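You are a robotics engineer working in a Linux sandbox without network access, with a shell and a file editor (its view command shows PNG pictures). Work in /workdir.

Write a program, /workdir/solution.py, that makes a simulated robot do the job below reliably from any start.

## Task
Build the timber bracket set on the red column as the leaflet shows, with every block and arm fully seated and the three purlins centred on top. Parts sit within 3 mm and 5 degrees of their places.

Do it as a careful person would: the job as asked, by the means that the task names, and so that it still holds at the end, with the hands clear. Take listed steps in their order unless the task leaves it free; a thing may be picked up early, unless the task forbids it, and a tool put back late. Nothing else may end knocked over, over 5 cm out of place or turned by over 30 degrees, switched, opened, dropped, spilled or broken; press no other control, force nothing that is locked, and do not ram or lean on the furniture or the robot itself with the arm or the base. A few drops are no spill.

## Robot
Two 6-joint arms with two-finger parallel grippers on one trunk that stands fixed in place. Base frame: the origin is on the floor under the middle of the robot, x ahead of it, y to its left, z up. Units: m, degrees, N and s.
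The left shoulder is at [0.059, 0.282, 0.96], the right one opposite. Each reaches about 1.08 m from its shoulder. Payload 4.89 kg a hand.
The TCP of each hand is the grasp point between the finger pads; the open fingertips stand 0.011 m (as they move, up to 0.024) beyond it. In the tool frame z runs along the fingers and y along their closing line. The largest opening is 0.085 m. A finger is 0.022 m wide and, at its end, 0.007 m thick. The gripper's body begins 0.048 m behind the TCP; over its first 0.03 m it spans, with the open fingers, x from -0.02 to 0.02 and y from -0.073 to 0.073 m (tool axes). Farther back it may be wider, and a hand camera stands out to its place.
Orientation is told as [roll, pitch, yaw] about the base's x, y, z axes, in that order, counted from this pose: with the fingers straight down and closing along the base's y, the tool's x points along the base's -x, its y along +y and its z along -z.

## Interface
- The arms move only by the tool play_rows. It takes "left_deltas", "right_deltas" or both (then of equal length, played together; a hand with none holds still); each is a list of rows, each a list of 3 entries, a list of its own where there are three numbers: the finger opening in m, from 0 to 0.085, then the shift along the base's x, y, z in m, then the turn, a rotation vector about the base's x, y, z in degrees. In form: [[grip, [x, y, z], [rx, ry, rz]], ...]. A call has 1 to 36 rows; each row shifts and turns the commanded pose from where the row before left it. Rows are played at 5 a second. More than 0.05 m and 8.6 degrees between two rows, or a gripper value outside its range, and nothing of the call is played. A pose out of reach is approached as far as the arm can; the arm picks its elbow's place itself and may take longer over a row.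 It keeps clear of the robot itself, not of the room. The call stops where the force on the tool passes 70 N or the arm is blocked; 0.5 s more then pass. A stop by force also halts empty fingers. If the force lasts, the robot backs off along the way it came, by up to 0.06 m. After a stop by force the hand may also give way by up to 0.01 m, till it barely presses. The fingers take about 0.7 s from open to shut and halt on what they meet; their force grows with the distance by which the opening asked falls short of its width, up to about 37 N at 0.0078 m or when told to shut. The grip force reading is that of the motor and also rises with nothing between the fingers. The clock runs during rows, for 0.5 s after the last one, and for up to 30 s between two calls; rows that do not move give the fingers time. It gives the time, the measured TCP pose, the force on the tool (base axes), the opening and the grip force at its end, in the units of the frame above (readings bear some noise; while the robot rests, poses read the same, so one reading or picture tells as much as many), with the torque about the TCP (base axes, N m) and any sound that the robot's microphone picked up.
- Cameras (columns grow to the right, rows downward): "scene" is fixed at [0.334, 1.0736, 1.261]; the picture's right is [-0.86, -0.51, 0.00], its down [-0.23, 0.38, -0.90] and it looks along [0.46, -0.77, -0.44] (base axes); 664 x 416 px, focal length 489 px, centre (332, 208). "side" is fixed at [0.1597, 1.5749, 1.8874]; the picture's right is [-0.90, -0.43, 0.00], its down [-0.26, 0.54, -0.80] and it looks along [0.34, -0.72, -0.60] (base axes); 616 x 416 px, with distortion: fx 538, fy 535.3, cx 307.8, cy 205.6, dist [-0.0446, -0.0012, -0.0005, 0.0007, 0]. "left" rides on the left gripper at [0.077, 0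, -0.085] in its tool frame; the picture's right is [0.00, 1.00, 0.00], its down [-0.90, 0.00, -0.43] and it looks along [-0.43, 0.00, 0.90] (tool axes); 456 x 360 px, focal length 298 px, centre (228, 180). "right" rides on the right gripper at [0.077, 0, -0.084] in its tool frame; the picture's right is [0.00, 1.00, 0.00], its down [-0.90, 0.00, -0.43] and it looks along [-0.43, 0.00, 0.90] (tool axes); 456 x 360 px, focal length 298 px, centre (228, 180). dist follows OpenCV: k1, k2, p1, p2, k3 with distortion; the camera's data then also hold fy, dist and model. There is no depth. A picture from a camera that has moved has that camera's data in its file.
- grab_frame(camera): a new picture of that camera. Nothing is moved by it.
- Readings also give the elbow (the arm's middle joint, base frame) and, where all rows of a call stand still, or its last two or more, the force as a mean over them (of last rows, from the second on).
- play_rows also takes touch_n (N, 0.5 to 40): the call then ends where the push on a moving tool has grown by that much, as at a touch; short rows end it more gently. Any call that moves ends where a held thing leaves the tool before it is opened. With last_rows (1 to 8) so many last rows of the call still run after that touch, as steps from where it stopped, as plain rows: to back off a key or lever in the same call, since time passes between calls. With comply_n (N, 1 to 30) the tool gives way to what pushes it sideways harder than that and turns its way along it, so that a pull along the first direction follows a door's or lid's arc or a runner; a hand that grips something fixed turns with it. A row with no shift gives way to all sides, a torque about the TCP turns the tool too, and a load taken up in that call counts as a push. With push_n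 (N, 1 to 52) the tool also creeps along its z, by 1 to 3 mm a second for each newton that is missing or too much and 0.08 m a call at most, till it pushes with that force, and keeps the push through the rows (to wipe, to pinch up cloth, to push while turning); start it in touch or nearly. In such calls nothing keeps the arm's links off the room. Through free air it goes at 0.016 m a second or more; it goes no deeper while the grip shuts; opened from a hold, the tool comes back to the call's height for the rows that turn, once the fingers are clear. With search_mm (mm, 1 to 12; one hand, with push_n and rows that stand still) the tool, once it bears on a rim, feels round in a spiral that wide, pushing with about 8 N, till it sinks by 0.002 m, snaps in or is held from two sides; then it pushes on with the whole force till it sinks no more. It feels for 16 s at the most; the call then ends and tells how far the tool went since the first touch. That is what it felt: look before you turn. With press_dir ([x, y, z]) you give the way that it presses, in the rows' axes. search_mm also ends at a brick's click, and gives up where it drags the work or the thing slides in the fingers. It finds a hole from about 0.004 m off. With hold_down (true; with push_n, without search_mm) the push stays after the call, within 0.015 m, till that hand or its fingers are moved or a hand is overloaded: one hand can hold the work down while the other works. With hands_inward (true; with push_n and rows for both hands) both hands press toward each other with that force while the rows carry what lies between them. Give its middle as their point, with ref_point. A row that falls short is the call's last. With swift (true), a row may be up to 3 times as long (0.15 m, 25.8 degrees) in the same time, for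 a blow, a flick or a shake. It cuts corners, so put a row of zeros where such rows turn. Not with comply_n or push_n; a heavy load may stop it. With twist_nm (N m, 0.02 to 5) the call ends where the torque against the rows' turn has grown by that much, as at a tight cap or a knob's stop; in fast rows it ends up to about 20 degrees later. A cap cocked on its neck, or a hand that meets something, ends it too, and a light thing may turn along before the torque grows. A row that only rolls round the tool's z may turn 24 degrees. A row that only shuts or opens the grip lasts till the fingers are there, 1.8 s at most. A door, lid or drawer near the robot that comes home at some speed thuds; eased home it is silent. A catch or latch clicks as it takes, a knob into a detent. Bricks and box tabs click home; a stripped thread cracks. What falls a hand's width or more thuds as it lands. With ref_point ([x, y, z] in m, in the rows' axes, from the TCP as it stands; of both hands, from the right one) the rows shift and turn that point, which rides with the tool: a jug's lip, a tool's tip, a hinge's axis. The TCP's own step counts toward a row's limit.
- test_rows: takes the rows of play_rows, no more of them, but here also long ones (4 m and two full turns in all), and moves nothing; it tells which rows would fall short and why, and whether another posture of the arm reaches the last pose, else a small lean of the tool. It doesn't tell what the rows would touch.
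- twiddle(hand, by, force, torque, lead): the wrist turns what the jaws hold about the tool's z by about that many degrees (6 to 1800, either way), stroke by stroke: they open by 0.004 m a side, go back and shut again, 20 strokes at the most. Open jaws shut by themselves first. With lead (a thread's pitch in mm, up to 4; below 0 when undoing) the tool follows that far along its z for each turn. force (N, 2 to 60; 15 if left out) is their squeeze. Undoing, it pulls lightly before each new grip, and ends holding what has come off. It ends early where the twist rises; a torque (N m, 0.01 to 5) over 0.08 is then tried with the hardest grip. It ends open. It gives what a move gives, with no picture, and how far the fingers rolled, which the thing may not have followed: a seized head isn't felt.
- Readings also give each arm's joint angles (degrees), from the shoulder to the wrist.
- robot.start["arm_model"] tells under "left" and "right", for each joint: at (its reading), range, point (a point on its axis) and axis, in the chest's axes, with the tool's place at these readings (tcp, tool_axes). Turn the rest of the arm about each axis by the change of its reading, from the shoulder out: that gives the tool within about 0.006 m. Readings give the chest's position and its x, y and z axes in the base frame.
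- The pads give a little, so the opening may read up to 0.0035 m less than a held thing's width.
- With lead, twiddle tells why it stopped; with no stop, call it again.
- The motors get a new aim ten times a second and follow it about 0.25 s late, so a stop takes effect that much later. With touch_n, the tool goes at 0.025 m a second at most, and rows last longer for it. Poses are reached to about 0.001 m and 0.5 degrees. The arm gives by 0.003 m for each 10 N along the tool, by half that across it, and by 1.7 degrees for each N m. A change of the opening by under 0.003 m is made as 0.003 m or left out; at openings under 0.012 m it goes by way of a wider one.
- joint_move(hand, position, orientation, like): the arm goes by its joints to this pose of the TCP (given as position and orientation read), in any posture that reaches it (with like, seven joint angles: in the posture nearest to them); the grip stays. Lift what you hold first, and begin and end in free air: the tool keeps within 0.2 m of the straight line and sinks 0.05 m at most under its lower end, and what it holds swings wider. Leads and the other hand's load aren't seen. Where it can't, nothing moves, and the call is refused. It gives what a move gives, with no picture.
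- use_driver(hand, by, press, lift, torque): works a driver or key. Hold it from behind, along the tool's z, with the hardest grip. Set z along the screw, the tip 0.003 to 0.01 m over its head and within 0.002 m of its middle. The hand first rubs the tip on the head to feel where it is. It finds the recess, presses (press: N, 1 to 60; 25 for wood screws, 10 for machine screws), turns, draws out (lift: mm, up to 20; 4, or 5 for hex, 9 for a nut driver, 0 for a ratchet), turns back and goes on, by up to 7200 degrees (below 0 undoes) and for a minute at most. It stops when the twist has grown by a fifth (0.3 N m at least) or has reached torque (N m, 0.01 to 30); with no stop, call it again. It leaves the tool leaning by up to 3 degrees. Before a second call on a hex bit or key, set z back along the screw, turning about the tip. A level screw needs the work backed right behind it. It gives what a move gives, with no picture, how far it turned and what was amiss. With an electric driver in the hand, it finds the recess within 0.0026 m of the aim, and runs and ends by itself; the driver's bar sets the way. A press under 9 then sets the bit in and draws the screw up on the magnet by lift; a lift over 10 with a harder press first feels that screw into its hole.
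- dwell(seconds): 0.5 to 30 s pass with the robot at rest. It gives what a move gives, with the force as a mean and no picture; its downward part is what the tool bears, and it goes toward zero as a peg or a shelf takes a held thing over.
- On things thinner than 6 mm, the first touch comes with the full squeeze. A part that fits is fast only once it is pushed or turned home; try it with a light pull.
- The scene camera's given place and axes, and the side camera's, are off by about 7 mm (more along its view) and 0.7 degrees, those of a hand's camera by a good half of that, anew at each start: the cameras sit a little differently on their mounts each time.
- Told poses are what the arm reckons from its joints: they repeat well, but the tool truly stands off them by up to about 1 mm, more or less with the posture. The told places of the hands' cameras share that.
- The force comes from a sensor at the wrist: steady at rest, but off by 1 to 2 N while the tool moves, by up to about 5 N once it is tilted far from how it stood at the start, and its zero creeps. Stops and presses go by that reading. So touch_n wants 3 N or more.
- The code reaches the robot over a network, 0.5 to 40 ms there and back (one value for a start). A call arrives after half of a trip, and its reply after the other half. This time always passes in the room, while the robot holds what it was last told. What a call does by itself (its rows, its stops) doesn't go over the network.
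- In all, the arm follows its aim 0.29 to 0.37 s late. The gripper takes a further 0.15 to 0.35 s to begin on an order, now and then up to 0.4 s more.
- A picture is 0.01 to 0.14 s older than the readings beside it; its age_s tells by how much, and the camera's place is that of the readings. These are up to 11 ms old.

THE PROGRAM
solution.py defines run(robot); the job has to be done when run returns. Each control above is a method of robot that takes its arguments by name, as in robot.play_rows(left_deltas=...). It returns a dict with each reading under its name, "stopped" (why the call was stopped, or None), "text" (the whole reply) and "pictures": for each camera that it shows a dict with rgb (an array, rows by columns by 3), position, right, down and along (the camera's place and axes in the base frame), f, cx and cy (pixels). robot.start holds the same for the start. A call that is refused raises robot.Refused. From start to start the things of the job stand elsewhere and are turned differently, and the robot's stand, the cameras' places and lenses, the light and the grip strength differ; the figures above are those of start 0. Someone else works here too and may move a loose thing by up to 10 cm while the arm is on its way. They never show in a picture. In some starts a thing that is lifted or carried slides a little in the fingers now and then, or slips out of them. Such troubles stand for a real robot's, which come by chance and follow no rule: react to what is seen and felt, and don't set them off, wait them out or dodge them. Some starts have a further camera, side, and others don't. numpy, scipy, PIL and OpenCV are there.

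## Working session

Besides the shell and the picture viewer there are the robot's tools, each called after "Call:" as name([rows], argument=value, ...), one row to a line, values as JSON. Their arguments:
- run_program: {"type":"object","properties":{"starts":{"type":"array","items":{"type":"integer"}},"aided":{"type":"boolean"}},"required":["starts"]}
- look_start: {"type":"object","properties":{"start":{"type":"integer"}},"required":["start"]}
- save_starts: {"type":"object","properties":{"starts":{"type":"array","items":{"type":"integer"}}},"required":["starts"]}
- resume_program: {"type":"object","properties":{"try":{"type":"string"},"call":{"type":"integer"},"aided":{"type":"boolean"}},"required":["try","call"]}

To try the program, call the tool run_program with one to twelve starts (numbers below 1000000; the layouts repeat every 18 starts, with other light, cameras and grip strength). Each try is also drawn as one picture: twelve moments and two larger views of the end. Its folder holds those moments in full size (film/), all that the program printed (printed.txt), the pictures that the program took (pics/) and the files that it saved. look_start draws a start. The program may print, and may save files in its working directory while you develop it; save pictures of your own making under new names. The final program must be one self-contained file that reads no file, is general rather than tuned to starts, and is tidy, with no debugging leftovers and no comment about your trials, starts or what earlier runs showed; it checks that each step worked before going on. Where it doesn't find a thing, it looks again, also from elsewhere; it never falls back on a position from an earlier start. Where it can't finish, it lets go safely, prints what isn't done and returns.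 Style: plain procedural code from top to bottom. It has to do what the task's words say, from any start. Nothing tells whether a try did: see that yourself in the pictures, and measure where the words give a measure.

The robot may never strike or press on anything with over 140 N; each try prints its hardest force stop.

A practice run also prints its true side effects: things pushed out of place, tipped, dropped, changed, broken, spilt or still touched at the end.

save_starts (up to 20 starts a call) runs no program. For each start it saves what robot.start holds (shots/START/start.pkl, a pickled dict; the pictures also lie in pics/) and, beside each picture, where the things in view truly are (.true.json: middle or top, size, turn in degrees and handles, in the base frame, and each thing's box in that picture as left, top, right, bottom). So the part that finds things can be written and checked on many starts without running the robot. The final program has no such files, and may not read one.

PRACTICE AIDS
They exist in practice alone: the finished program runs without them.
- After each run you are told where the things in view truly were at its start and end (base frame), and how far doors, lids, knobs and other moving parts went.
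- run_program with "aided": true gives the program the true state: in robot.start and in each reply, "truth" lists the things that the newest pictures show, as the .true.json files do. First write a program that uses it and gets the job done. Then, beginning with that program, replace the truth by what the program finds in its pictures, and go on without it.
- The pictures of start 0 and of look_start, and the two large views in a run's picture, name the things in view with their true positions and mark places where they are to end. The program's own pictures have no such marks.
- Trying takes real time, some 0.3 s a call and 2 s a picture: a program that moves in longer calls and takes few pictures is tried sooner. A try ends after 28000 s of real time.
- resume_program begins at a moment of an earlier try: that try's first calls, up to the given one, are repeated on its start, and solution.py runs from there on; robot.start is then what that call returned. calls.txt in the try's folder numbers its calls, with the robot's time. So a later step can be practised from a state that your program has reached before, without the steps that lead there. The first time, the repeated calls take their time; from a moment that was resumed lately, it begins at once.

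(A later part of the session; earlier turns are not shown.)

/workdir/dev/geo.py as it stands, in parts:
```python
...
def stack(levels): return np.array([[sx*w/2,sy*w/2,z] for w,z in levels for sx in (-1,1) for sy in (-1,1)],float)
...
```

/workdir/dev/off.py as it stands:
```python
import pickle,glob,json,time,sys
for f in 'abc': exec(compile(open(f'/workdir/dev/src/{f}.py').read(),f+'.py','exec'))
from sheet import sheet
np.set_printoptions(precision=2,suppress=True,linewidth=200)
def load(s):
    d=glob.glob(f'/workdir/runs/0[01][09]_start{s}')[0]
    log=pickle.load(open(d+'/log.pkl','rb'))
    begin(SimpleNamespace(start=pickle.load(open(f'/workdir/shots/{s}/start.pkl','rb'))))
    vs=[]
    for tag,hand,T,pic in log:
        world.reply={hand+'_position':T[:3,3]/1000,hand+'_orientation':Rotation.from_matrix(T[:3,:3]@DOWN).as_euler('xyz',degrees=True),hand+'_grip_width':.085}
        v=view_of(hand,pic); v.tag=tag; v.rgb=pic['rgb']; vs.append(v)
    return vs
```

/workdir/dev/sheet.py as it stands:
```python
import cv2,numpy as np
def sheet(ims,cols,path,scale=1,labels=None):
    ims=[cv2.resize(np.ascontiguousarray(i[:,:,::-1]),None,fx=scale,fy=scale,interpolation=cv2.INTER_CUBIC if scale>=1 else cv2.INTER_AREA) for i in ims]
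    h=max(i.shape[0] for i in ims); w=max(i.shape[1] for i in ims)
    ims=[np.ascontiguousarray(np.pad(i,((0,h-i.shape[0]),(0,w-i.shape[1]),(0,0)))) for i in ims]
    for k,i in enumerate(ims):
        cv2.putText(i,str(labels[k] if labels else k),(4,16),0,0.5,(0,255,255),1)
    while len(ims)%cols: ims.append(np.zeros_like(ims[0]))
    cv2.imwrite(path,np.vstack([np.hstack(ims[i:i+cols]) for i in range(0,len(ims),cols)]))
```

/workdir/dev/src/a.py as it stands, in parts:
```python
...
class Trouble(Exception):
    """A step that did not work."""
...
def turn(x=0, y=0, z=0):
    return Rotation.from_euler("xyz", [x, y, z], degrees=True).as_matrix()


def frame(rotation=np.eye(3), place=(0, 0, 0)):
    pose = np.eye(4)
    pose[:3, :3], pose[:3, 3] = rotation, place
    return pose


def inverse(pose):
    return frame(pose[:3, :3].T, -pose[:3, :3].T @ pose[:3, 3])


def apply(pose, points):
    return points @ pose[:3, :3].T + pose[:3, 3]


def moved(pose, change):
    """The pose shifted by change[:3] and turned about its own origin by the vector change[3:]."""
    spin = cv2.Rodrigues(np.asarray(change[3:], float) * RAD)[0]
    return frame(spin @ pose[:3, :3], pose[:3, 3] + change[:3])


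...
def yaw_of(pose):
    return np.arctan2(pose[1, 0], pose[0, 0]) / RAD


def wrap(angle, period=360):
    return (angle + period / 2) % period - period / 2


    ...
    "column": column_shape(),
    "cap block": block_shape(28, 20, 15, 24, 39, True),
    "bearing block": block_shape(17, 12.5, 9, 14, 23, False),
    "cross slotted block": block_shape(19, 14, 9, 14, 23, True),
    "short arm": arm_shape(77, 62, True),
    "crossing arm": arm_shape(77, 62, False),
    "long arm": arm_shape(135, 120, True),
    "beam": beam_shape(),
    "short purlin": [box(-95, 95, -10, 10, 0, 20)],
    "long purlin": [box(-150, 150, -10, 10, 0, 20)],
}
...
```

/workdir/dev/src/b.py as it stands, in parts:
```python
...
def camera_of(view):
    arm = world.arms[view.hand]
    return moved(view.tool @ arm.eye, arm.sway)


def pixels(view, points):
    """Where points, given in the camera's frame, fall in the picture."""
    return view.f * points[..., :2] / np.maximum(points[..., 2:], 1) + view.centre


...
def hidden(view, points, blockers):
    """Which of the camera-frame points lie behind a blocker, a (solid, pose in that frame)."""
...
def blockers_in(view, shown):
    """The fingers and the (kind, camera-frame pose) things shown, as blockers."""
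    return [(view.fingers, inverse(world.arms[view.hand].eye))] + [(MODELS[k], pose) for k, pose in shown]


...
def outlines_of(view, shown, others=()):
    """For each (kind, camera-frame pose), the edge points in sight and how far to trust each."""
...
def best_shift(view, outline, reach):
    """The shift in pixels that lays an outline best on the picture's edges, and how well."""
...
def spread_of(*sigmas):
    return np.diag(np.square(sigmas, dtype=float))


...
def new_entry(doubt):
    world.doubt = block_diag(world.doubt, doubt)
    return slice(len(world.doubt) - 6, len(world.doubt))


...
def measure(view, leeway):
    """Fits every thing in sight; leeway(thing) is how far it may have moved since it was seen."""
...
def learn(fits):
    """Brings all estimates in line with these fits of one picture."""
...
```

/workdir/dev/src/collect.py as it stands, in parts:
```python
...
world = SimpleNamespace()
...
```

View /workdir/dev/a.png

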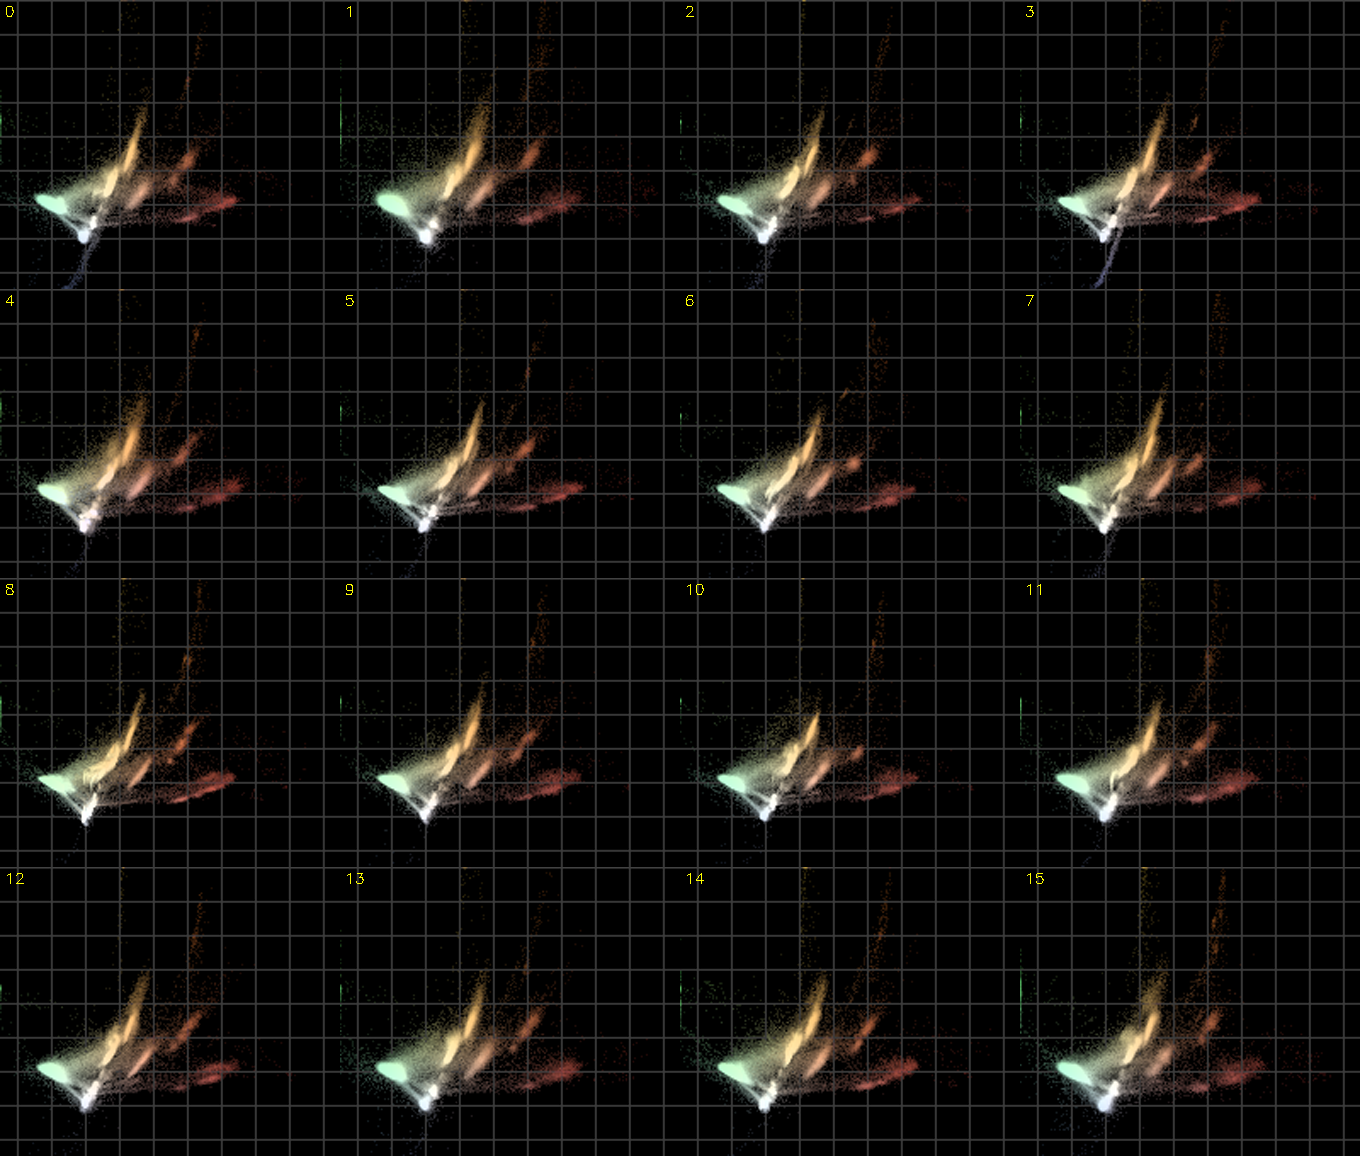

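```bash
cd /workdir/dev; python3 - <<'E'
import pickle,numpy as np
p=pickle.load(open('../shots/0/start.pkl','rb'))['pictures']['scene']
R=np.c_[p['right'],p['down'],p['along']]; c=p['position']*1000
ray=lambda u,v:R@[(u-p['cx'])/p['f'],(v-p['cy'])/p['f'],1]
on=lambda d,n,k:c+d*(k-n@c)/(n@d)
bl=on(ray(112,284),np.array([0,0,1]),740); e=np.array([0.07,1,0]); e/=np.linalg.norm(e)
print(bl,on(ray(16,131),e,e@bl))
E
cat > src/c.py <<'E'


# ---------------------------------------------------------------- finding the parts

CELL = 2.5
GRID = np.stack(np.meshgrid(np.arange(450, 1300, CELL), np.arange(-700, 1050, CELL), indexing="ij"), -1)
KIT = {"cap block": 1, "bearing block": 8, "cross slotted block": 2, "short arm": 3, "crossing arm": 1,
       "long arm": 1, "beam": 1, "short purlin": 2, "long purlin": 1}


def hues(image):
    red, green, blue = np.moveaxis(np.log(image + 4), -1, 0)
    return np.stack([red - green, blue - green])


def balance_colours(views):
    """Takes the bench, which fills most of these pictures, as each camera's colour reference."""
    for hand, arm in world.arms.items():
        hue = hues(np.vstack([view.image[:200:3, ::3] for view in views if view.hand == hand]))
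        arm.tint = np.median(hue[:, hue[0] < np.median(hue[0])], axis=1)


def colours(view):
    """Per pixel: whether it is in plain sight, and shows bench, wood, red paint or orange wood."""
    if not hasattr(view, "colours"):
        rays = np.stack(np.meshgrid(*(np.arange(0, n, 4) + 1.5 for n in view.size)), -1)
        points = 999 * np.dstack([(rays - view.centre) / view.f, np.ones(rays.shape[:2])]).reshape(-1, 3)
        tall = [(t.kind, inverse(camera_of(view)) @ t.pose) for t in world.things if t.state in ("fixed", "built")]
        covered = hidden(view, points, blockers_in(view, tall)).reshape(rays.shape[:2])
        clear = cv2.resize(cv2.dilate(covered.astype(np.uint8), np.ones((3, 3))), tuple(view.size)) == 0
        red, blue = hues(view.image) - world.arms[view.hand].tint[:, None, None]
        bench = (red < 0.17) & (red + blue < 0.19)
        wood = ~bench & (red - blue > 0.21)
        classes = [clear, bench, wood, (red > 0.68) & (blue > -0.08), (red > 0.66) & (blue < -0.08)]
        view.colours = (np.dstack(classes) & clear[..., None]).astype(np.uint8)
    return view.colours


def plan_view(views, height, every=1):
    """For the grid's cells at this height: how many views see them, and in which colours."""
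    cells = GRID[::every, ::every]
    points, total = np.dstack([cells, np.full(cells.shape[:2], height)]), 0
    for view in views:
        spots = pixels(view, apply(inverse(camera_of(view)), points)).astype(np.float32)
        total = total + cv2.remap(colours(view), spots, None, cv2.INTER_NEAREST)
    bench, wood, paint, orange = np.moveaxis(total[..., 1:] / np.maximum(total[..., :1], 1), -1, 0)
    return SimpleNamespace(seen=total[..., 0], bench=bench, wood=wood, paint=paint, orange=orange)


def patches(mask, least):
    """The connected patches of a mask with at least so many cells, as masks, largest first."""
    count, labels, stats, _ = cv2.connectedComponentsWithStats(mask.astype(np.uint8), connectivity=4)
    return [labels == k for k in 1 + np.argsort(-stats[1:, 4]) if stats[k, 4] >= least]


def resting(kind, rotation, place):
    """The pose of a part that lies on the bench, so turned, with its middle over place."""
    corners = MODELS[kind].corners @ rotation.T
    middle = rotation @ (MODELS[kind].low + MODELS[kind].high) / 2
    return frame(rotation, [place[0] - middle[0], place[1] - middle[1], world.bench - corners[:, 2].min()])


def best_guess(views, guesses):
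    """Of these (kind, pose) guesses the one whose edges fit best in the nearest views, refined."""
    place = np.mean([pose[:3, 3] for _, pose in guesses], axis=0)
    standing = [t for t in world.things if t.state != "held" and np.linalg.norm(t.pose[:3, 3] - place) < 250]
    kind, pose = guesses[0]

    def sight(view, kind, pose):
        local = inverse(camera_of(view))
        return outlines_of(view, [(kind, local @ pose)], [(t.kind, local @ t.pose) for t in standing])[0]

    views = [v for v in views if np.linalg.norm(camera_of(v)[:2, 3] - place[:2]) < 330]
    views = sorted(views, key=lambda view: -sight(view, kind, pose).span.sum())[:3]
    ranked = []
    for kind, pose in guesses:
        seen = [(view, outline) for view in views if (outline := sight(view, kind, pose)).span.sum() > 15]
        if seen:
            ranked.append((np.mean([best_shift(view, outline, 7)[1] for view, outline in seen]), kind, pose, seen))
    results = []
    for _, kind, pose, seen in sorted(ranked, key=lambda entry: -entry[0])[:6]:
        fits = [fit(view, camera_of(view), outline, pose, spread_of(4, 4, 0, 0, 0, 5)) for view, outline in seen]
        sizes = [found.size for found in fits]
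        support = np.average([found.support for found in fits], weights=sizes)
        results.append(SimpleNamespace(kind=kind, support=support, merit=(support - 0.45) * np.sqrt(sum(sizes)),
                                       pose=moved(pose, np.average([f.change for f in fits], axis=0, weights=sizes))))
    return max(results, key=lambda result: result.merit, default=None)


def add_thing(kind, pose, state):
    thing = SimpleNamespace(kind=kind, pose=pose, state=state, entry=new_entry(ON_BENCH))
    world.things.append(thing)
    return thing


def find_column(views):
    """Finds the bench's height, at which the views agree most on the wood, and the red column."""
    heights = np.arange(600, 900, 8)
    agreed = np.array([((top := plan_view(views, z, 4)).wood * (top.seen - 1.0) > 0.9 * top.seen - 0.85).sum()
                       for z in heights])
    near = np.abs(heights - heights[agreed.argmax()]) <= 16
    world.bench = np.average(heights[near], weights=agreed[near] - agreed[near].min()) - 11
    top = plan_view(views, world.bench + 40)
    for patch in patches((top.paint > 0.5) & (top.seen > 1), 100)[:3]:
        place = GRID[patch].mean(0)
        found = best_guess(views, [("column", resting("column", turn(z=yaw), place)) for yaw in range(-45, 45, 5)])
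        if found and found.support > 0.4:
            return add_thing("column", found.pose, "fixed")
    raise Trouble("the red column was not found")


def footprints(patch, bench, sizes):
    """For each (length, width) the rectangle that covers a patch best: (merit, middle, yaw)."""
    cells = np.argwhere(patch)
    middle, size = (cells.min(0) + cells.max(0)) / 2, int(np.linalg.norm(np.ptp(cells, axis=0))) + 12
    layers, best = np.dstack([patch, bench]).astype(np.float32), {}
    for yaw in np.arange(0, 180, 1.5 if size > 45 else 7.5):
        axes = turn(z=yaw)[:2, :2]
        corner = middle - axes @ [size / 2, size / 2]
        square = cv2.warpAffine(layers, np.c_[axes, corner][::-1], (size, size), flags=cv2.WARP_INVERSE_MAP | 1)
        for length, width in sizes:
            span = np.round([length / CELL, width / CELL]).astype(int)
            inner, outer = (cv2.boxFilter(square, -1, tuple(span + grow), normalize=False,
                                          borderType=cv2.BORDER_CONSTANT) for grow in (0, 8))
            ring = (span + 8).prod() - span.prod()
            merit = 3 * inner[..., 0] - 2 * span.prod() - 0.3 * (outer - inner)[..., 0]
            merit[outer[..., 1] < 0.25 * ring] = 0
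            at = np.array(np.unravel_index(merit.argmax(), merit.shape))[::-1] - (1 - span % 2) / 2
            if merit.max() > best.get((length, width), (0.3 * span.prod(),))[0]:
                best[length, width] = merit.max(), GRID[0, 0] + CELL * (corner + axes @ at), yaw
    return best


def covers(thing, margin):
    """The grid's cells under a thing."""
    model, local = MODELS[thing.kind], apply(thing.pose, MODELS[thing.kind].corners)[:, :2]
    hull = cv2.convexHull(np.round((local - GRID[0, 0])[:, ::-1] / CELL).astype(np.int32))
    mask = cv2.fillConvexPoly(np.zeros(GRID.shape[:2], np.uint8), hull, 1)
    return cv2.dilate(mask, np.ones((2 * int(margin / CELL) + 1,) * 2)) > 0


def missing_kinds():
    return [kind for kind, count in KIT.items() if sum(t.kind == kind for t in world.things) < count]


def find_parts(views, lies):
    """Adds the missing parts that lie on the bench in these views; lies are the ways they may lie."""
    top = plan_view(views, world.bench + 13)
    wood = (top.wood > 0.8) & (top.seen > 0)
    for thing in world.things:
        if thing.state == "loose":
            wood &= ~covers(thing, 2.5)
    waiting = [p for p in patches(cv2.morphologyEx(wood.astype(np.uint8), cv2.MORPH_OPEN, np.ones((3, 3))), 60)
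               if p.sum() < 5000]
    while waiting and missing_kinds():
        patch = waiting.pop(0)
        orange = top.orange[patch].mean() > 0.3
        options = [(kind, lie, tuple(np.ptp(MODELS[kind].corners @ lie.T, axis=0)[:2].round()))
                   for kind in missing_kinds() if orange == (kind == "cross slotted block") for lie in lies]
        covering = footprints(patch, top.bench, {size for _, _, size in options})
        guesses = []
        for kind, lie, size in options:
            if size in covering and covering[size][0] > 0.7 * max(c[0] for c in covering.values()):
                _, place, yaw = covering[size]
                yaws = (0, 180) if size[0] > 100 else range(0, 360, 15)
                symmetric = lie[2, 2] != 0 or len(yaws) < 0
                guesses += [(kind, resting(kind, turn(z=yaw + more) @ lie, place))
                            for more in yaws if more < 180 or not symmetric]
        found = best_guess(views, guesses) if guesses else None
        if found and found.support > 0.5:
            thing = add_thing(found.kind, found.pose, "loose")
            thing.sup = found.support
            waiting += patches(patch & ~covers(thing, 5), 60)
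E
cat > t3.py <<'E'
from off import *
def truth(s):
    return json.load(open(f'/workdir/shots/{s}/pics/000_scene.true.json'))['things']
def analyse(s):
    t0=time.time(); allv=load(s); vs=[v for v in allv if v.tag=='survey']
    balance_colours(vs); world.column=find_column(vs); b0=world.bench; t1=time.time()
    for v in vs: del v.colours
    find_parts(vs,[np.eye(3)]); t2=time.time()
    z=[t.entry.start+2 for t in world.things]; world.doubt[np.ix_(z,z)]+=25
    miss=missing_kinds(); sups=[]
    for v in allv:
        fs=measure(v,lambda t:0); sups+=[f.support for f in fs]; learn([f for f in fs if f.support>.5])
    world.bench=world.column.pose[2,3]
    err=[]
    for t in truth(s):
        c=np.array(t['centre'][:2])*1000; m=min(world.things,key=lambda x:np.linalg.norm(x.pose[:2,3]-c))
        ok=m.kind.split()[0] in t['name'].split() or m.kind in t['name']
        err.append([*(m.pose[:2,3]-c),wrap(yaw_of(m.pose)-t['yaw'],90 if m.kind[0]=='c' and 'block' in m.kind else 180)])
        if not ok or np.abs(err[-1]).max()>2.5: print('  BAD',t['name'],m.kind,np.array(err[-1]))
    print(s,'bench %.1f %.2f'%(b0,world.bench),'col',world.column.pose[:2,3],'%.2f'%yaw_of(world.column.pose),'miss',miss,'minsup %.2f'%min(t.sup for t in world.things[1:]),np.percentile(sups,[2,10,50]),'err',np.mean(err,0),np.std(err,0),'t %.1f %.1f %.1f'%(t1-t0,t2-t1,time.time()-t2),flush=True)
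    return allv
if __name__=='__main__':
    for s in eval(sys.argv[1]): analyse(s)
E
OMP_NUM_THREADS=1 python3 t3.py "range(0,16,3)"
```

```text
[1057.34731741  646.77926592  740.        ] [1267.6299855   632.05947915  991.10378475]Traceback (most recent call last):
  File "/workdir/dev/t3.py", line 23, in <module>
    for s in eval(sys.argv[1]): analyse(s)
                                ~~~~~~~^^^
  File "/workdir/dev/t3.py", line 6, in analyse
    balance_colours(vs); world.column=find_column(vs); b0=world.bench; t1=time.time()
                                      ~~~~~~~~~~~^^^^
  File "c.py", line 109, in find_column
off.Trouble: the red column was not found
```

```bash
cd /workdir/dev && ls -la . src && cat src/a.py
```

```text
.:
total 53232
drwxr-xr-x 3 agent agent     4096 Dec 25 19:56 .
drwxr-xr-x 7 agent agent     4096 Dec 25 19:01 ..
-rw-r--r-- 1 agent agent  1187803 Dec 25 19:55 a.png
-rw-r--r-- 1 agent agent  3348351 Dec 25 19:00 all0.png
-rw-r--r-- 1 agent agent  3309740 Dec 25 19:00 all1.png
-rw-r--r-- 1 agent agent  3313629 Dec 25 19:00 all2.png
-rw-r--r-- 1 agent agent  4754422 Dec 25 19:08 b.png
-rw-r--r-- 1 agent agent     1596 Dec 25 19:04 base.py
-rw-r--r-- 1 agent agent  1393938 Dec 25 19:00 c.png
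-rw-r--r-- 1 agent agent     1278 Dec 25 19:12 col.py
-rw-r--r-- 1 agent agent  8412393 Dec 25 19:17 exp2.pkl
-rw-r--r-- 1 agent agent     4762 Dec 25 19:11 fit.pkl
-rw-r--r-- 1 agent agent     5435 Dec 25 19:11 fitgeo.py
-rw-r--r-- 1 agent agent 28700109 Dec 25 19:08 geo.pkl
-rw-r--r-- 1 agent agent     5876 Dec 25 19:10 geo.py
-rw-r--r-- 1 agent agent      695 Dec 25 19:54 off.py
-rw-r--r-- 1 agent agent      731 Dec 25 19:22 q.py
-rw-r--r-- 1 agent agent      651 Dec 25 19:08 sheet.py
drwxr-xr-x 2 agent agent     4096 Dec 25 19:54 src
-rw-r--r-- 1 agent agent      519 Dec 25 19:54 t1.py
-rw-r--r-- 1 agent agent      898 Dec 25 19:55 t2.py
-rw-r--r-- 1 agent agent     1458 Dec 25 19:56 t3.py
-rw-r--r-- 1 agent agent     1004 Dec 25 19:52 t_grip.py
-rw-r--r-- 1 agent agent     2451 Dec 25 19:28 truecam.py

src:
total 48
drwxr-xr-x 2 agent agent  4096 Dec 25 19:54 .
drwxr-xr-x 3 agent agent  4096 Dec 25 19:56 ..
-rw-r--r-- 1 agent agent  7058 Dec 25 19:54 a.py
-rw-r--r-- 1 agent agent 12529 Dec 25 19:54 b.py
-rw-r--r-- 1 agent agent  9429 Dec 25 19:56 c.py
-rw-r--r-- 1 agent agent  3305 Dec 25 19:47 collect.py
"""Builds the timber bracket set on the red column, in the leaflet's order.

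All parts are found and followed in the hand cameras by fitting their edges. Each part is
held just over its joint, lined up by pictures and then lowered without pressing on the
loose stack. Lengths are in mm, angles in degrees; a pose is a 4 x 4 matrix in the base frame.
"""
from types import SimpleNamespace

import cv2
import numpy as np
from scipy.linalg import block_diag
from scipy.spatial import ConvexHull, cKDTree
from scipy.spatial.transform import Rotation

SIDE = {"left": 1, "right": -1}
DOWN = np.diag([-1.0, 1.0, -1.0])
RAD = np.pi / 180
world = SimpleNamespace()


class Trouble(Exception):
    """A step that did not work."""


# ---------------------------------------------------------------- poses

def turn(x=0, y=0, z=0):
    return Rotation.from_euler("xyz", [x, y, z], degrees=True).as_matrix()


def frame(rotation=np.eye(3), place=(0, 0, 0)):
    pose = np.eye(4)
    pose[:3, :3], pose[:3, 3] = rotation, place
    return pose


def inverse(pose):
    return frame(pose[:3, :3].T, -pose[:3, :3].T @ pose[:3, 3])


def apply(pose, points):
    return points @ pose[:3, :3].T + pose[:3, 3]


def moved(pose, change):
    """The pose shifted by change[:3] and turned about its own origin by the vector change[3:]."""
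    spin = cv2.Rodrigues(np.asarray(change[3:], float) * RAD)[0]
    return frame(spin @ pose[:3, :3], pose[:3, 3] + change[:3])


def difference(goal, pose):
    """The change that moves pose to goal."""
    spin = Rotation.from_matrix(goal[:3, :3] @ pose[:3, :3].T).as_rotvec(degrees=True)
    return np.r_[goal[:3, 3] - pose[:3, 3], spin]


def raised(pose, height):
    return frame(pose[:3, :3], pose[:3, 3] + [0, 0, height])


def yaw_of(pose):
    return np.arctan2(pose[1, 0], pose[0, 0]) / RAD


def wrap(angle, period=360):
    return (angle + period / 2) % period - period / 2


def unit(vectors):
    return vectors / np.maximum(np.linalg.norm(vectors, axis=-1, keepdims=True), 1e-9)


# ---------------------------------------------------------------- shapes
# A shape is a list of convex pieces. Its origin is the middle of its underside, and x runs
# along its length or its slot.

def box(x0, x1, y0, y1, z0, z1):
    return np.array([[x, y, z] for x in (x0, x1) for y in (y0, y1) for z in (z0, z1)], float)


def bar(profile):
    return np.array([[x, y, z] for x, z in profile for y in (-10, 10)], float)


def both_ends(*pieces):
    return [piece * [end, 1, 1] for piece in pieces for end in (1, -1)]


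def arm_shape(half, tenon, notch_up):
    curve = [(half - 34 + 34 * np.sin(a), 18.5 * (1 - np.cos(a))) for a in np.linspace(0, np.pi / 2, 9)]
    web = box(-10.3, 10.3, -10, 10, 0, 15) + [0, 0, 0 if notch_up else 15]
    return [web] + both_ends(bar([(10.3, 30), (10.3, 0), *curve, (half, 30)]),
                             box(tenon - 5, tenon + 5, -5, 5, 30, 37))


def block_shape(half, foot, waist, floor, height, crossed):
    body = np.vstack([box(-foot, foot, -foot, foot, 0, 0), box(-half, half, -half, half, waist, floor)])
    ear = box(10.3 if crossed else -half, half, 10.3, half, floor, height)
    ears = [ear, ear * [1, -1, 1]]
    return [body] + (both_ends(*ears) if crossed else ears)


def beam_shape():
    beak = bar([(72.3, 0), (95, 0), (115, 16.5), (103, 30), (72.3, 30)])
    return [box(-72.3, 72.3, -10, 10, 15, 30)] + both_ends(beak, box(10.3, 51.7, -10, 10, 0, 15))


def column_shape():
    drum = np.array([[r * np.cos(a), r * np.sin(a), z] for a in np.arange(40) * np.pi / 20
                     for r, z in ((30, 11), (30, 52), (27, 60))])
    return [box(-65, 65, -65, 65, 0, 11), drum, box(-9, 9, -9, 9, 60, 71)]


SHAPES = {
    "column": column_shape(),
    "cap block": block_shape(28, 20, 15, 24, 39, True),
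    "bearing block": block_shape(17, 12.5, 9, 14, 23, False),
    "cross slotted block": block_shape(19, 14, 9, 14, 23, True),
    "short arm": arm_shape(77, 62, True),
    "crossing arm": arm_shape(77, 62, False),
    "long arm": arm_shape(135, 120, True),
    "beam": beam_shape(),
    "short purlin": [box(-95, 95, -10, 10, 0, 20)],
    "long purlin": [box(-150, 150, -10, 10, 0, 20)],
}


def solid_of(pieces):
    """The bounding planes of all pieces, and where each piece's planes begin."""
    planes = [np.unique(ConvexHull(piece).equations.round(5) + 0.0, axis=0) for piece in pieces]
    return SimpleNamespace(planes=np.vstack(planes), corners=np.vstack(pieces),
                           starts=np.cumsum([0] + [len(p) for p in planes[:-1]]))


def inside(solid, points):
    depth = points @ solid.planes[:, :3].T + solid.planes[:, 3]
    return (np.maximum.reduceat(depth, solid.starts, axis=-1) < 1e-3).any(-1)


def model_of(pieces):
    """A shape with points along its edges, for pictures, and through its body, for clearance."""
    model, samples = solid_of(pieces), []
    for piece in pieces:
        hull = ConvexHull(piece)
        for face, neighbours in enumerate(hull.neighbors):
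            for other in neighbours[neighbours > face]:
                normals = hull.equations[[face, other], :3]
                if normals[0] @ normals[1] < 0.99999:
                    a, b = piece[np.intersect1d(hull.simplices[face], hull.simplices[other])]
                    count = max(1, int(np.linalg.norm(b - a) / 1.3))
                    samples += [[a + (b - a) * (k + 0.5) / count, unit(b - a), *normals] for k in range(count)]
    point, along, one, two = np.array(samples).transpose(1, 0, 2)
    angles = (np.arange(36)[:, None] + 0.5) * 10 * RAD
    ring = one[:, None] * np.cos(angles) + np.cross(along, one)[:, None] * np.sin(angles)
    filled = inside(model, point[:, None] + 0.1 * ring).sum(1)
    smooth = (one * two).sum(1) > 0.93
    keep = np.where(smooth, filled <= 19, (filled < 36) & (filled != 18))
    model.edges = [part[keep] for part in (point, along, one, two, smooth)]
    model.low, model.high = model.corners.min(0), model.corners.max(0)
    axes = [np.linspace(a, b, int((b - a) / 7) + 2) for a, b in zip(model.low, model.high)]
    grid = np.stack(np.meshgrid(*axes), -1).reshape(-1, 3)
    model.body = np.vstack([grid[inside(model, grid)], point[keep][::4], model.corners])
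    return model


MODELS = {kind: model_of(pieces) for kind, pieces in SHAPES.items()}


def fingertip(opening):
    """How far the fingertips stand beyond the TCP."""
    return 24 - 13 * (opening / 85) ** 2


def gripper_boxes(opening):
    """Fingers, knuckles, body and camera in the tool frame, as (lowest, highest) corners."""
    half, tip = opening / 2, fingertip(opening)
    finger = [((-11, half, tip - 12), (11, half + 7.5, tip)),
              ((-11.5, half, tip - 40), (11.5, half + 13, tip - 12)),
              ((-15, half, tip - 62), (15, half + 29, tip - 39)),
              ((-20, half - 4, -110), (20, max(62, half + 31), -43))]
    mirrored = [((a[0], -b[1], a[2]), (b[0], -a[1], b[2])) for a, b in finger]
    return np.array(finger + mirrored + [((-39, -42, -250), (39, 42, -66)), ((38, -17, -122), (97, 17, -76))])
```

```bash
cd /workdir/dev && cat src/b.py
```

```text
# ---------------------------------------------------------------- pictures

def tcp(hand):
    place = 1000 * np.array(world.reply[hand + "_position"])
    return frame(turn(*world.reply[hand + "_orientation"]) @ DOWN, place)


def opening_of(hand):
    return 1000 * world.reply[hand + "_grip_width"]


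def view_of(hand, picture):
    """A picture with its edge strength in eight directions, and the fingers that stand in it."""
    image = cv2.GaussianBlur(picture["rgb"].astype(np.float32), (0, 0), 0.6)
    dx, dy = (cv2.Sobel(image, -1, a, 1 - a) / 8 for a in (1, 0))
    slopes = np.array([np.linalg.norm(dx * np.cos(a) + dy * np.sin(a), axis=2)
                       for a in np.arange(8, dtype=np.float32) * np.float32(np.pi / 8)])
    strong = 5 + 2 * np.median(slopes[0])
    edges = np.clip((slopes - 1.5 * np.roll(slopes, 4, 0)) / strong, 0, 1)
    fingers = [box(a[0] - 1, b[0] + 1, a[1] - 0.3, b[1] + 0.3, a[2], b[2] + 1)
               for a, b in gripper_boxes(opening_of(hand))[:8]]
    return SimpleNamespace(hand=hand, tool=tcp(hand), image=image, edges=edges, strong=strong, f=picture["f"],
                           centre=np.array([picture["cx"], picture["cy"]]) - 0.5,
                           size=np.array(image.shape[1::-1]), fingers=solid_of(fingers))


def snapshot(hand):
    return view_of(hand, world.robot.grab_frame(camera=hand)["pictures"][hand])


def camera_of(view):
    arm = world.arms[view.hand]
    return moved(view.tool @ arm.eye, arm.sway)


def pixels(view, points):
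    """Where points, given in the camera's frame, fall in the picture."""
    return view.f * points[..., :2] / np.maximum(points[..., 2:], 1) + view.centre


def in_picture(view, spots, border=5):
    return ((spots > border) & (spots < view.size - 1 - border)).all(-1)


def hidden(view, points, blockers):
    """Which of the camera-frame points lie behind a blocker, a (solid, pose in that frame)."""
    covered = np.zeros(len(points), bool)
    spots, length = pixels(view, points), np.linalg.norm(points, axis=1)
    for solid, pose in blockers:
        outline = pixels(view, apply(pose, solid.corners))
        near = np.flatnonzero(~covered & ((spots > outline.min(0)) & (spots < outline.max(0))).all(1))
        normals = solid.planes[:, :3] @ pose[:3, :3].T
        facing = (points[near] / length[near, None]) @ normals.T
        cut = (normals @ pose[:3, 3] - solid.planes[:, 3] - 0.02) / np.where(facing == 0, 1e-9, facing)
        enter = np.maximum.reduceat(np.where(facing < 0, cut, 0), solid.starts, axis=1)
        leave = np.minimum.reduceat(np.where(facing < 0, np.inf, cut), solid.starts, axis=1)
        covered[near] = ((enter < leave) & (enter < length[near, None] - 0.3)).any(1)
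    return covered


def blockers_in(view, shown):
    """The fingers and the (kind, camera-frame pose) things shown, as blockers."""
    return [(view.fingers, inverse(world.arms[view.hand].eye))] + [(MODELS[k], pose) for k, pose in shown]


def trace(view, points, along):
    """The pixels of camera-frame edge points, and the edges' normals in the picture."""
    spots = pixels(view, points)
    return spots, unit(pixels(view, points + 0.1 * along) - spots)[:, ::-1] * [1, -1]


def outlines_of(view, shown, others=()):
    """For each (kind, camera-frame pose), the edge points in sight and how far to trust each."""
    blockers, outlines = blockers_in(view, [*shown, *others]), []
    for kind, pose in shown:
        point, along, one, two, smooth = MODELS[kind].edges
        sight = inverse(pose)[:3, 3] - point
        front, back = (sight * one).sum(1) > 0, (sight * two).sum(1) > 0
        seen = apply(pose, point)
        keep = np.flatnonzero(np.where(smooth, front != back, front | back) & (seen[:, 2] > 25)
                              & in_picture(view, pixels(view, seen)))
        keep = keep[~hidden(view, seen[keep], blockers)]
        spots, normals = trace(view, seen[keep], along[keep] @ pose[:3, :3].T)
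        outward = pixels(view, apply(pose, point[keep] + 0.1 * (one + two)[keep])) - spots
        outlines.append(SimpleNamespace(
            point=point[keep], along=along[keep], spots=spots, normals=normals,
            rim=(front != back)[keep] * np.sign((outward * normals).sum(1)),
            span=np.minimum(1, 0.13 * view.f / seen[keep, 2] * 4)))
    spots, normals = np.vstack([o.spots for o in outlines]), np.vstack([o.normals for o in outlines])
    clear = np.ones(len(spots))
    for a, b in (lambda pairs: (pairs, pairs[::-1]))(cKDTree(spots).query_pairs(3.2, output_type="ndarray").T):
        clear[a[np.abs(((spots[b] - spots[a]) * normals[a]).sum(1)) > 0.5]] = 0.1
    for outline, part in zip(outlines, np.split(clear, np.cumsum([len(o.spots) for o in outlines]))):
        outline.clear = part
    return outlines


def best_shift(view, outline, reach):
    """The shift in pixels that lays an outline best on the picture's edges, and how well."""
    every = slice(None, None, 1 + len(outline.spots) // 300)
    spots, normals = outline.spots[every], outline.normals[every]
    shifts = np.mgrid[-reach:reach + 1, -reach:reach + 1].reshape(2, -1).T
    bins = np.round(np.arctan2(normals[:, 1], normals[:, 0]) * 8 / np.pi).astype(int) % 8
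    at = np.clip(np.round(spots).astype(int)[:, None] + shifts, 0, view.size - 1)
    match = view.edges[bins[:, None], at[..., 1], at[..., 0]].mean(0) - 0.0005 * np.linalg.norm(shifts, axis=1)
    return shifts[match.argmax()], match.max()


def nearest_edges(view, spots, normals, reach):
    """For each spot the distance along its normal to the likeliest edge, and that edge's strength."""
    steps = np.arange(-reach - 1.5, reach + 1.6, 0.5)
    line = spots[:, None] + normals[:, None] * steps[:, None]
    beside = normals[:, None, ::-1] * [1, -1]
    profile = sum(cv2.remap(view.image, (line + k * beside).astype(np.float32), None, cv2.INTER_CUBIC,
                            borderMode=cv2.BORDER_REPLICATE) for k in (-1, 0, 1)) / 3
    slope = np.linalg.norm(profile[:, 2:] - profile[:, :-2], axis=2)
    before, peak, after, steps = slope[:, :-2], slope[:, 1:-1], slope[:, 2:], steps[2:-2]
    merit = np.sqrt(peak) * ((peak > before) & (peak >= after)) * np.exp(-(steps / reach) ** 2)
    best = np.arange(len(spots)), merit.argmax(1)
    bend = np.minimum(before[best] - 2 * peak[best] + after[best], -1e-6)
    offset = steps[best[1]] + np.clip(0.25 * (before[best] - after[best]) / bend, -0.5, 0.5)
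    return offset, np.minimum(peak[best] / view.strong, 1) ** 2 * (merit[best] > 0)


def fit(view, camera, outline, pose, doubt):
    """Moves a pose, within the covariance doubt, till its outline lies on the picture's edges.

    Gives the fitted pose, the share of the outline that found an edge, and the measurement:
    an information matrix and its pull on the pose that was given.
    """
    spread = 2.5 * np.sqrt(np.linalg.eigvalsh(doubt[:3, :3])[-1]) * view.f
    reach = int(min(30, spread / np.linalg.norm(pose[:3, 3] - camera[:3, 3])))
    shift = best_shift(view, outline, reach)[0] if reach > 3 else np.zeros(2)
    change = np.zeros(6)
    for search in (4, 4, 3, 2, 2, 2):
        fitted = moved(pose, change)
        local = inverse(camera) @ fitted
        points = apply(local, outline.point)
        spots, normals = trace(view, points, outline.along @ local[:3, :3].T)
        offset, strength = nearest_edges(view, spots + shift, normals, search)
        trust = strength * np.maximum(0, 1 - (offset / search) ** 2) ** 2 / (1 + (3 * offset / search) ** 2)
        slope = np.c_[view.f * normals, -(normals * (spots - view.centre)).sum(1)] / points[:, 2:]
        slope = slope @ camera[:3, :3].T
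        rows = np.c_[slope, np.cross(outline.point @ fitted[:3, :3].T, slope) * RAD, outline.rim]
        weighted = rows * (trust * outline.clear * outline.span)[:, None] / 0.6 ** 2
        info, pull = weighted.T @ rows, weighted.T @ (offset + normals @ shift)
        swell = info[:6, 6] / (info[6, 6] + 1 / 0.2 ** 2)  # glare and blur move the whole rim a little
        info, pull = info[:6, :6] - np.outer(swell, info[6, :6]), pull[:6] - swell * pull[6]
        pull = pull + info @ change
        change = doubt @ np.linalg.solve(np.eye(6) + info @ doubt, pull)
        shift = np.zeros(2)
    floor = np.linalg.inv(np.eye(6) + info * 0.03 ** 2)
    weight = outline.span * (0.4 + 0.6 * outline.clear)
    return SimpleNamespace(pose=moved(pose, change), change=change, info=floor @ info, pull=floor @ pull,
                           support=weight @ (strength * (np.abs(offset) < 1)) / weight.sum(), size=weight.sum())


# ---------------------------------------------------------------- what is known
# One covariance holds each camera's place on its hand, each arm's error of the moment and
# every thing's pose. A held thing's pose is kept in the frame of the camera that rides with it.

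def spread_of(*sigmas):
    return np.diag(np.square(sigmas, dtype=float))


ON_BENCH = spread_of(4, 4, 0, 0, 0, 3)
SWAY = spread_of(0.5, 0.5, 0.4, 0.08, 0.08, 0.08)


def new_entry(doubt):
    world.doubt = block_diag(world.doubt, doubt)
    return slice(len(world.doubt) - 6, len(world.doubt))


def forget(thing, doubt):
    world.doubt[thing.entry], world.doubt[:, thing.entry] = 0, 0
    world.doubt[thing.entry, thing.entry] = doubt


def begin(robot):
    world.robot, world.reply, world.doubt = robot, robot.start, np.zeros((0, 0))
    world.arms, world.things = {}, []
    for hand in SIDE:
        picture = robot.start["pictures"][hand]
        axes = Rotation.from_matrix(np.c_[picture["right"], picture["down"], picture["along"]]).as_matrix()
        world.arms[hand] = SimpleNamespace(
            eye=inverse(tcp(hand)) @ frame(axes, 1000 * np.array(picture["position"])), sway=np.zeros(6),
            eye_entry=new_entry(spread_of(3, 3, 4, 0.5, 0.5, 0.5)), sway_entry=new_entry(SWAY),
            looked_from=tcp(hand), held=None)


def pose_of(thing, camera=None):
    """A thing's pose in the base frame."""
    if thing.state != "held":
        return thing.pose
    arm = world.arms[thing.hand]
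    return (moved(tcp(thing.hand) @ arm.eye, arm.sway) if camera is None else camera) @ thing.pose


def dependence(arm, camera, thing):
    """How the thing's pose before this arm's camera depends on all that is estimated."""
    rows, axes = np.zeros((6, len(world.doubt))), block_diag(camera[:3, :3], camera[:3, :3])
    if thing.state == "held":
        rows[:, thing.entry] = axes
        return rows
    lever = np.eye(6)
    lever[:3, 3:] = np.cross(np.eye(3), thing.pose[:3, 3] - camera[:3, 3]).T * RAD
    rows[:, thing.entry], rows[:, arm.sway_entry], rows[:, arm.eye_entry] = np.eye(6), -lever, -lever @ axes
    return rows


def measure(view, leeway):
    """Fits every thing in sight; leeway(thing) is how far it may have moved since it was seen."""
    arm = world.arms[view.hand]
    travel = difference(view.tool, arm.looked_from)
    kept = 0.95 * np.exp(-np.linalg.norm(travel[:3]) / 400 - np.linalg.norm(travel[3:]) / 200)
    arm.sway, arm.looked_from = kept * arm.sway, view.tool
    world.doubt[arm.sway_entry] *= kept
    world.doubt[:, arm.sway_entry] *= kept
    world.doubt[arm.sway_entry, arm.sway_entry] += (1 - kept ** 2) * SWAY
    camera, fits = camera_of(view), []
    near = [t for t in world.things if t is arm.held
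            or t.state != "held" and np.linalg.norm(t.pose[:3, 3] - camera[:3, 3]) < 520]
    shown = [(t.kind, inverse(camera) @ pose_of(t, camera)) for t in near]
    for thing, outline in zip(near, outlines_of(view, shown) if near else []):
        if outline.span.sum() > 20:
            rows = dependence(arm, camera, thing)
            doubt = rows @ world.doubt @ rows.T
            found = fit(view, camera, outline, pose_of(thing, camera), doubt + leeway(thing))
            found.thing, found.rows, found.doubt = thing, rows, doubt
            fits.append(found)
    return fits


def learn(fits):
    """Brings all estimates in line with these fits of one picture."""
    if not fits:
        return
    info, pull = sum(f.rows.T @ f.info @ f.rows for f in fits), sum(f.rows.T @ f.pull for f in fits)
    doubt = np.linalg.solve(np.eye(len(info)) + world.doubt @ info, world.doubt)
    world.doubt = (doubt + doubt.T) / 2
    change = world.doubt @ pull
    for arm in world.arms.values():
        arm.eye, arm.sway = arm.eye @ moved(np.eye(4), change[arm.eye_entry]), arm.sway + change[arm.sway_entry]
    for thing in world.things:
        thing.pose = moved(thing.pose, change[thing.entry])
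```

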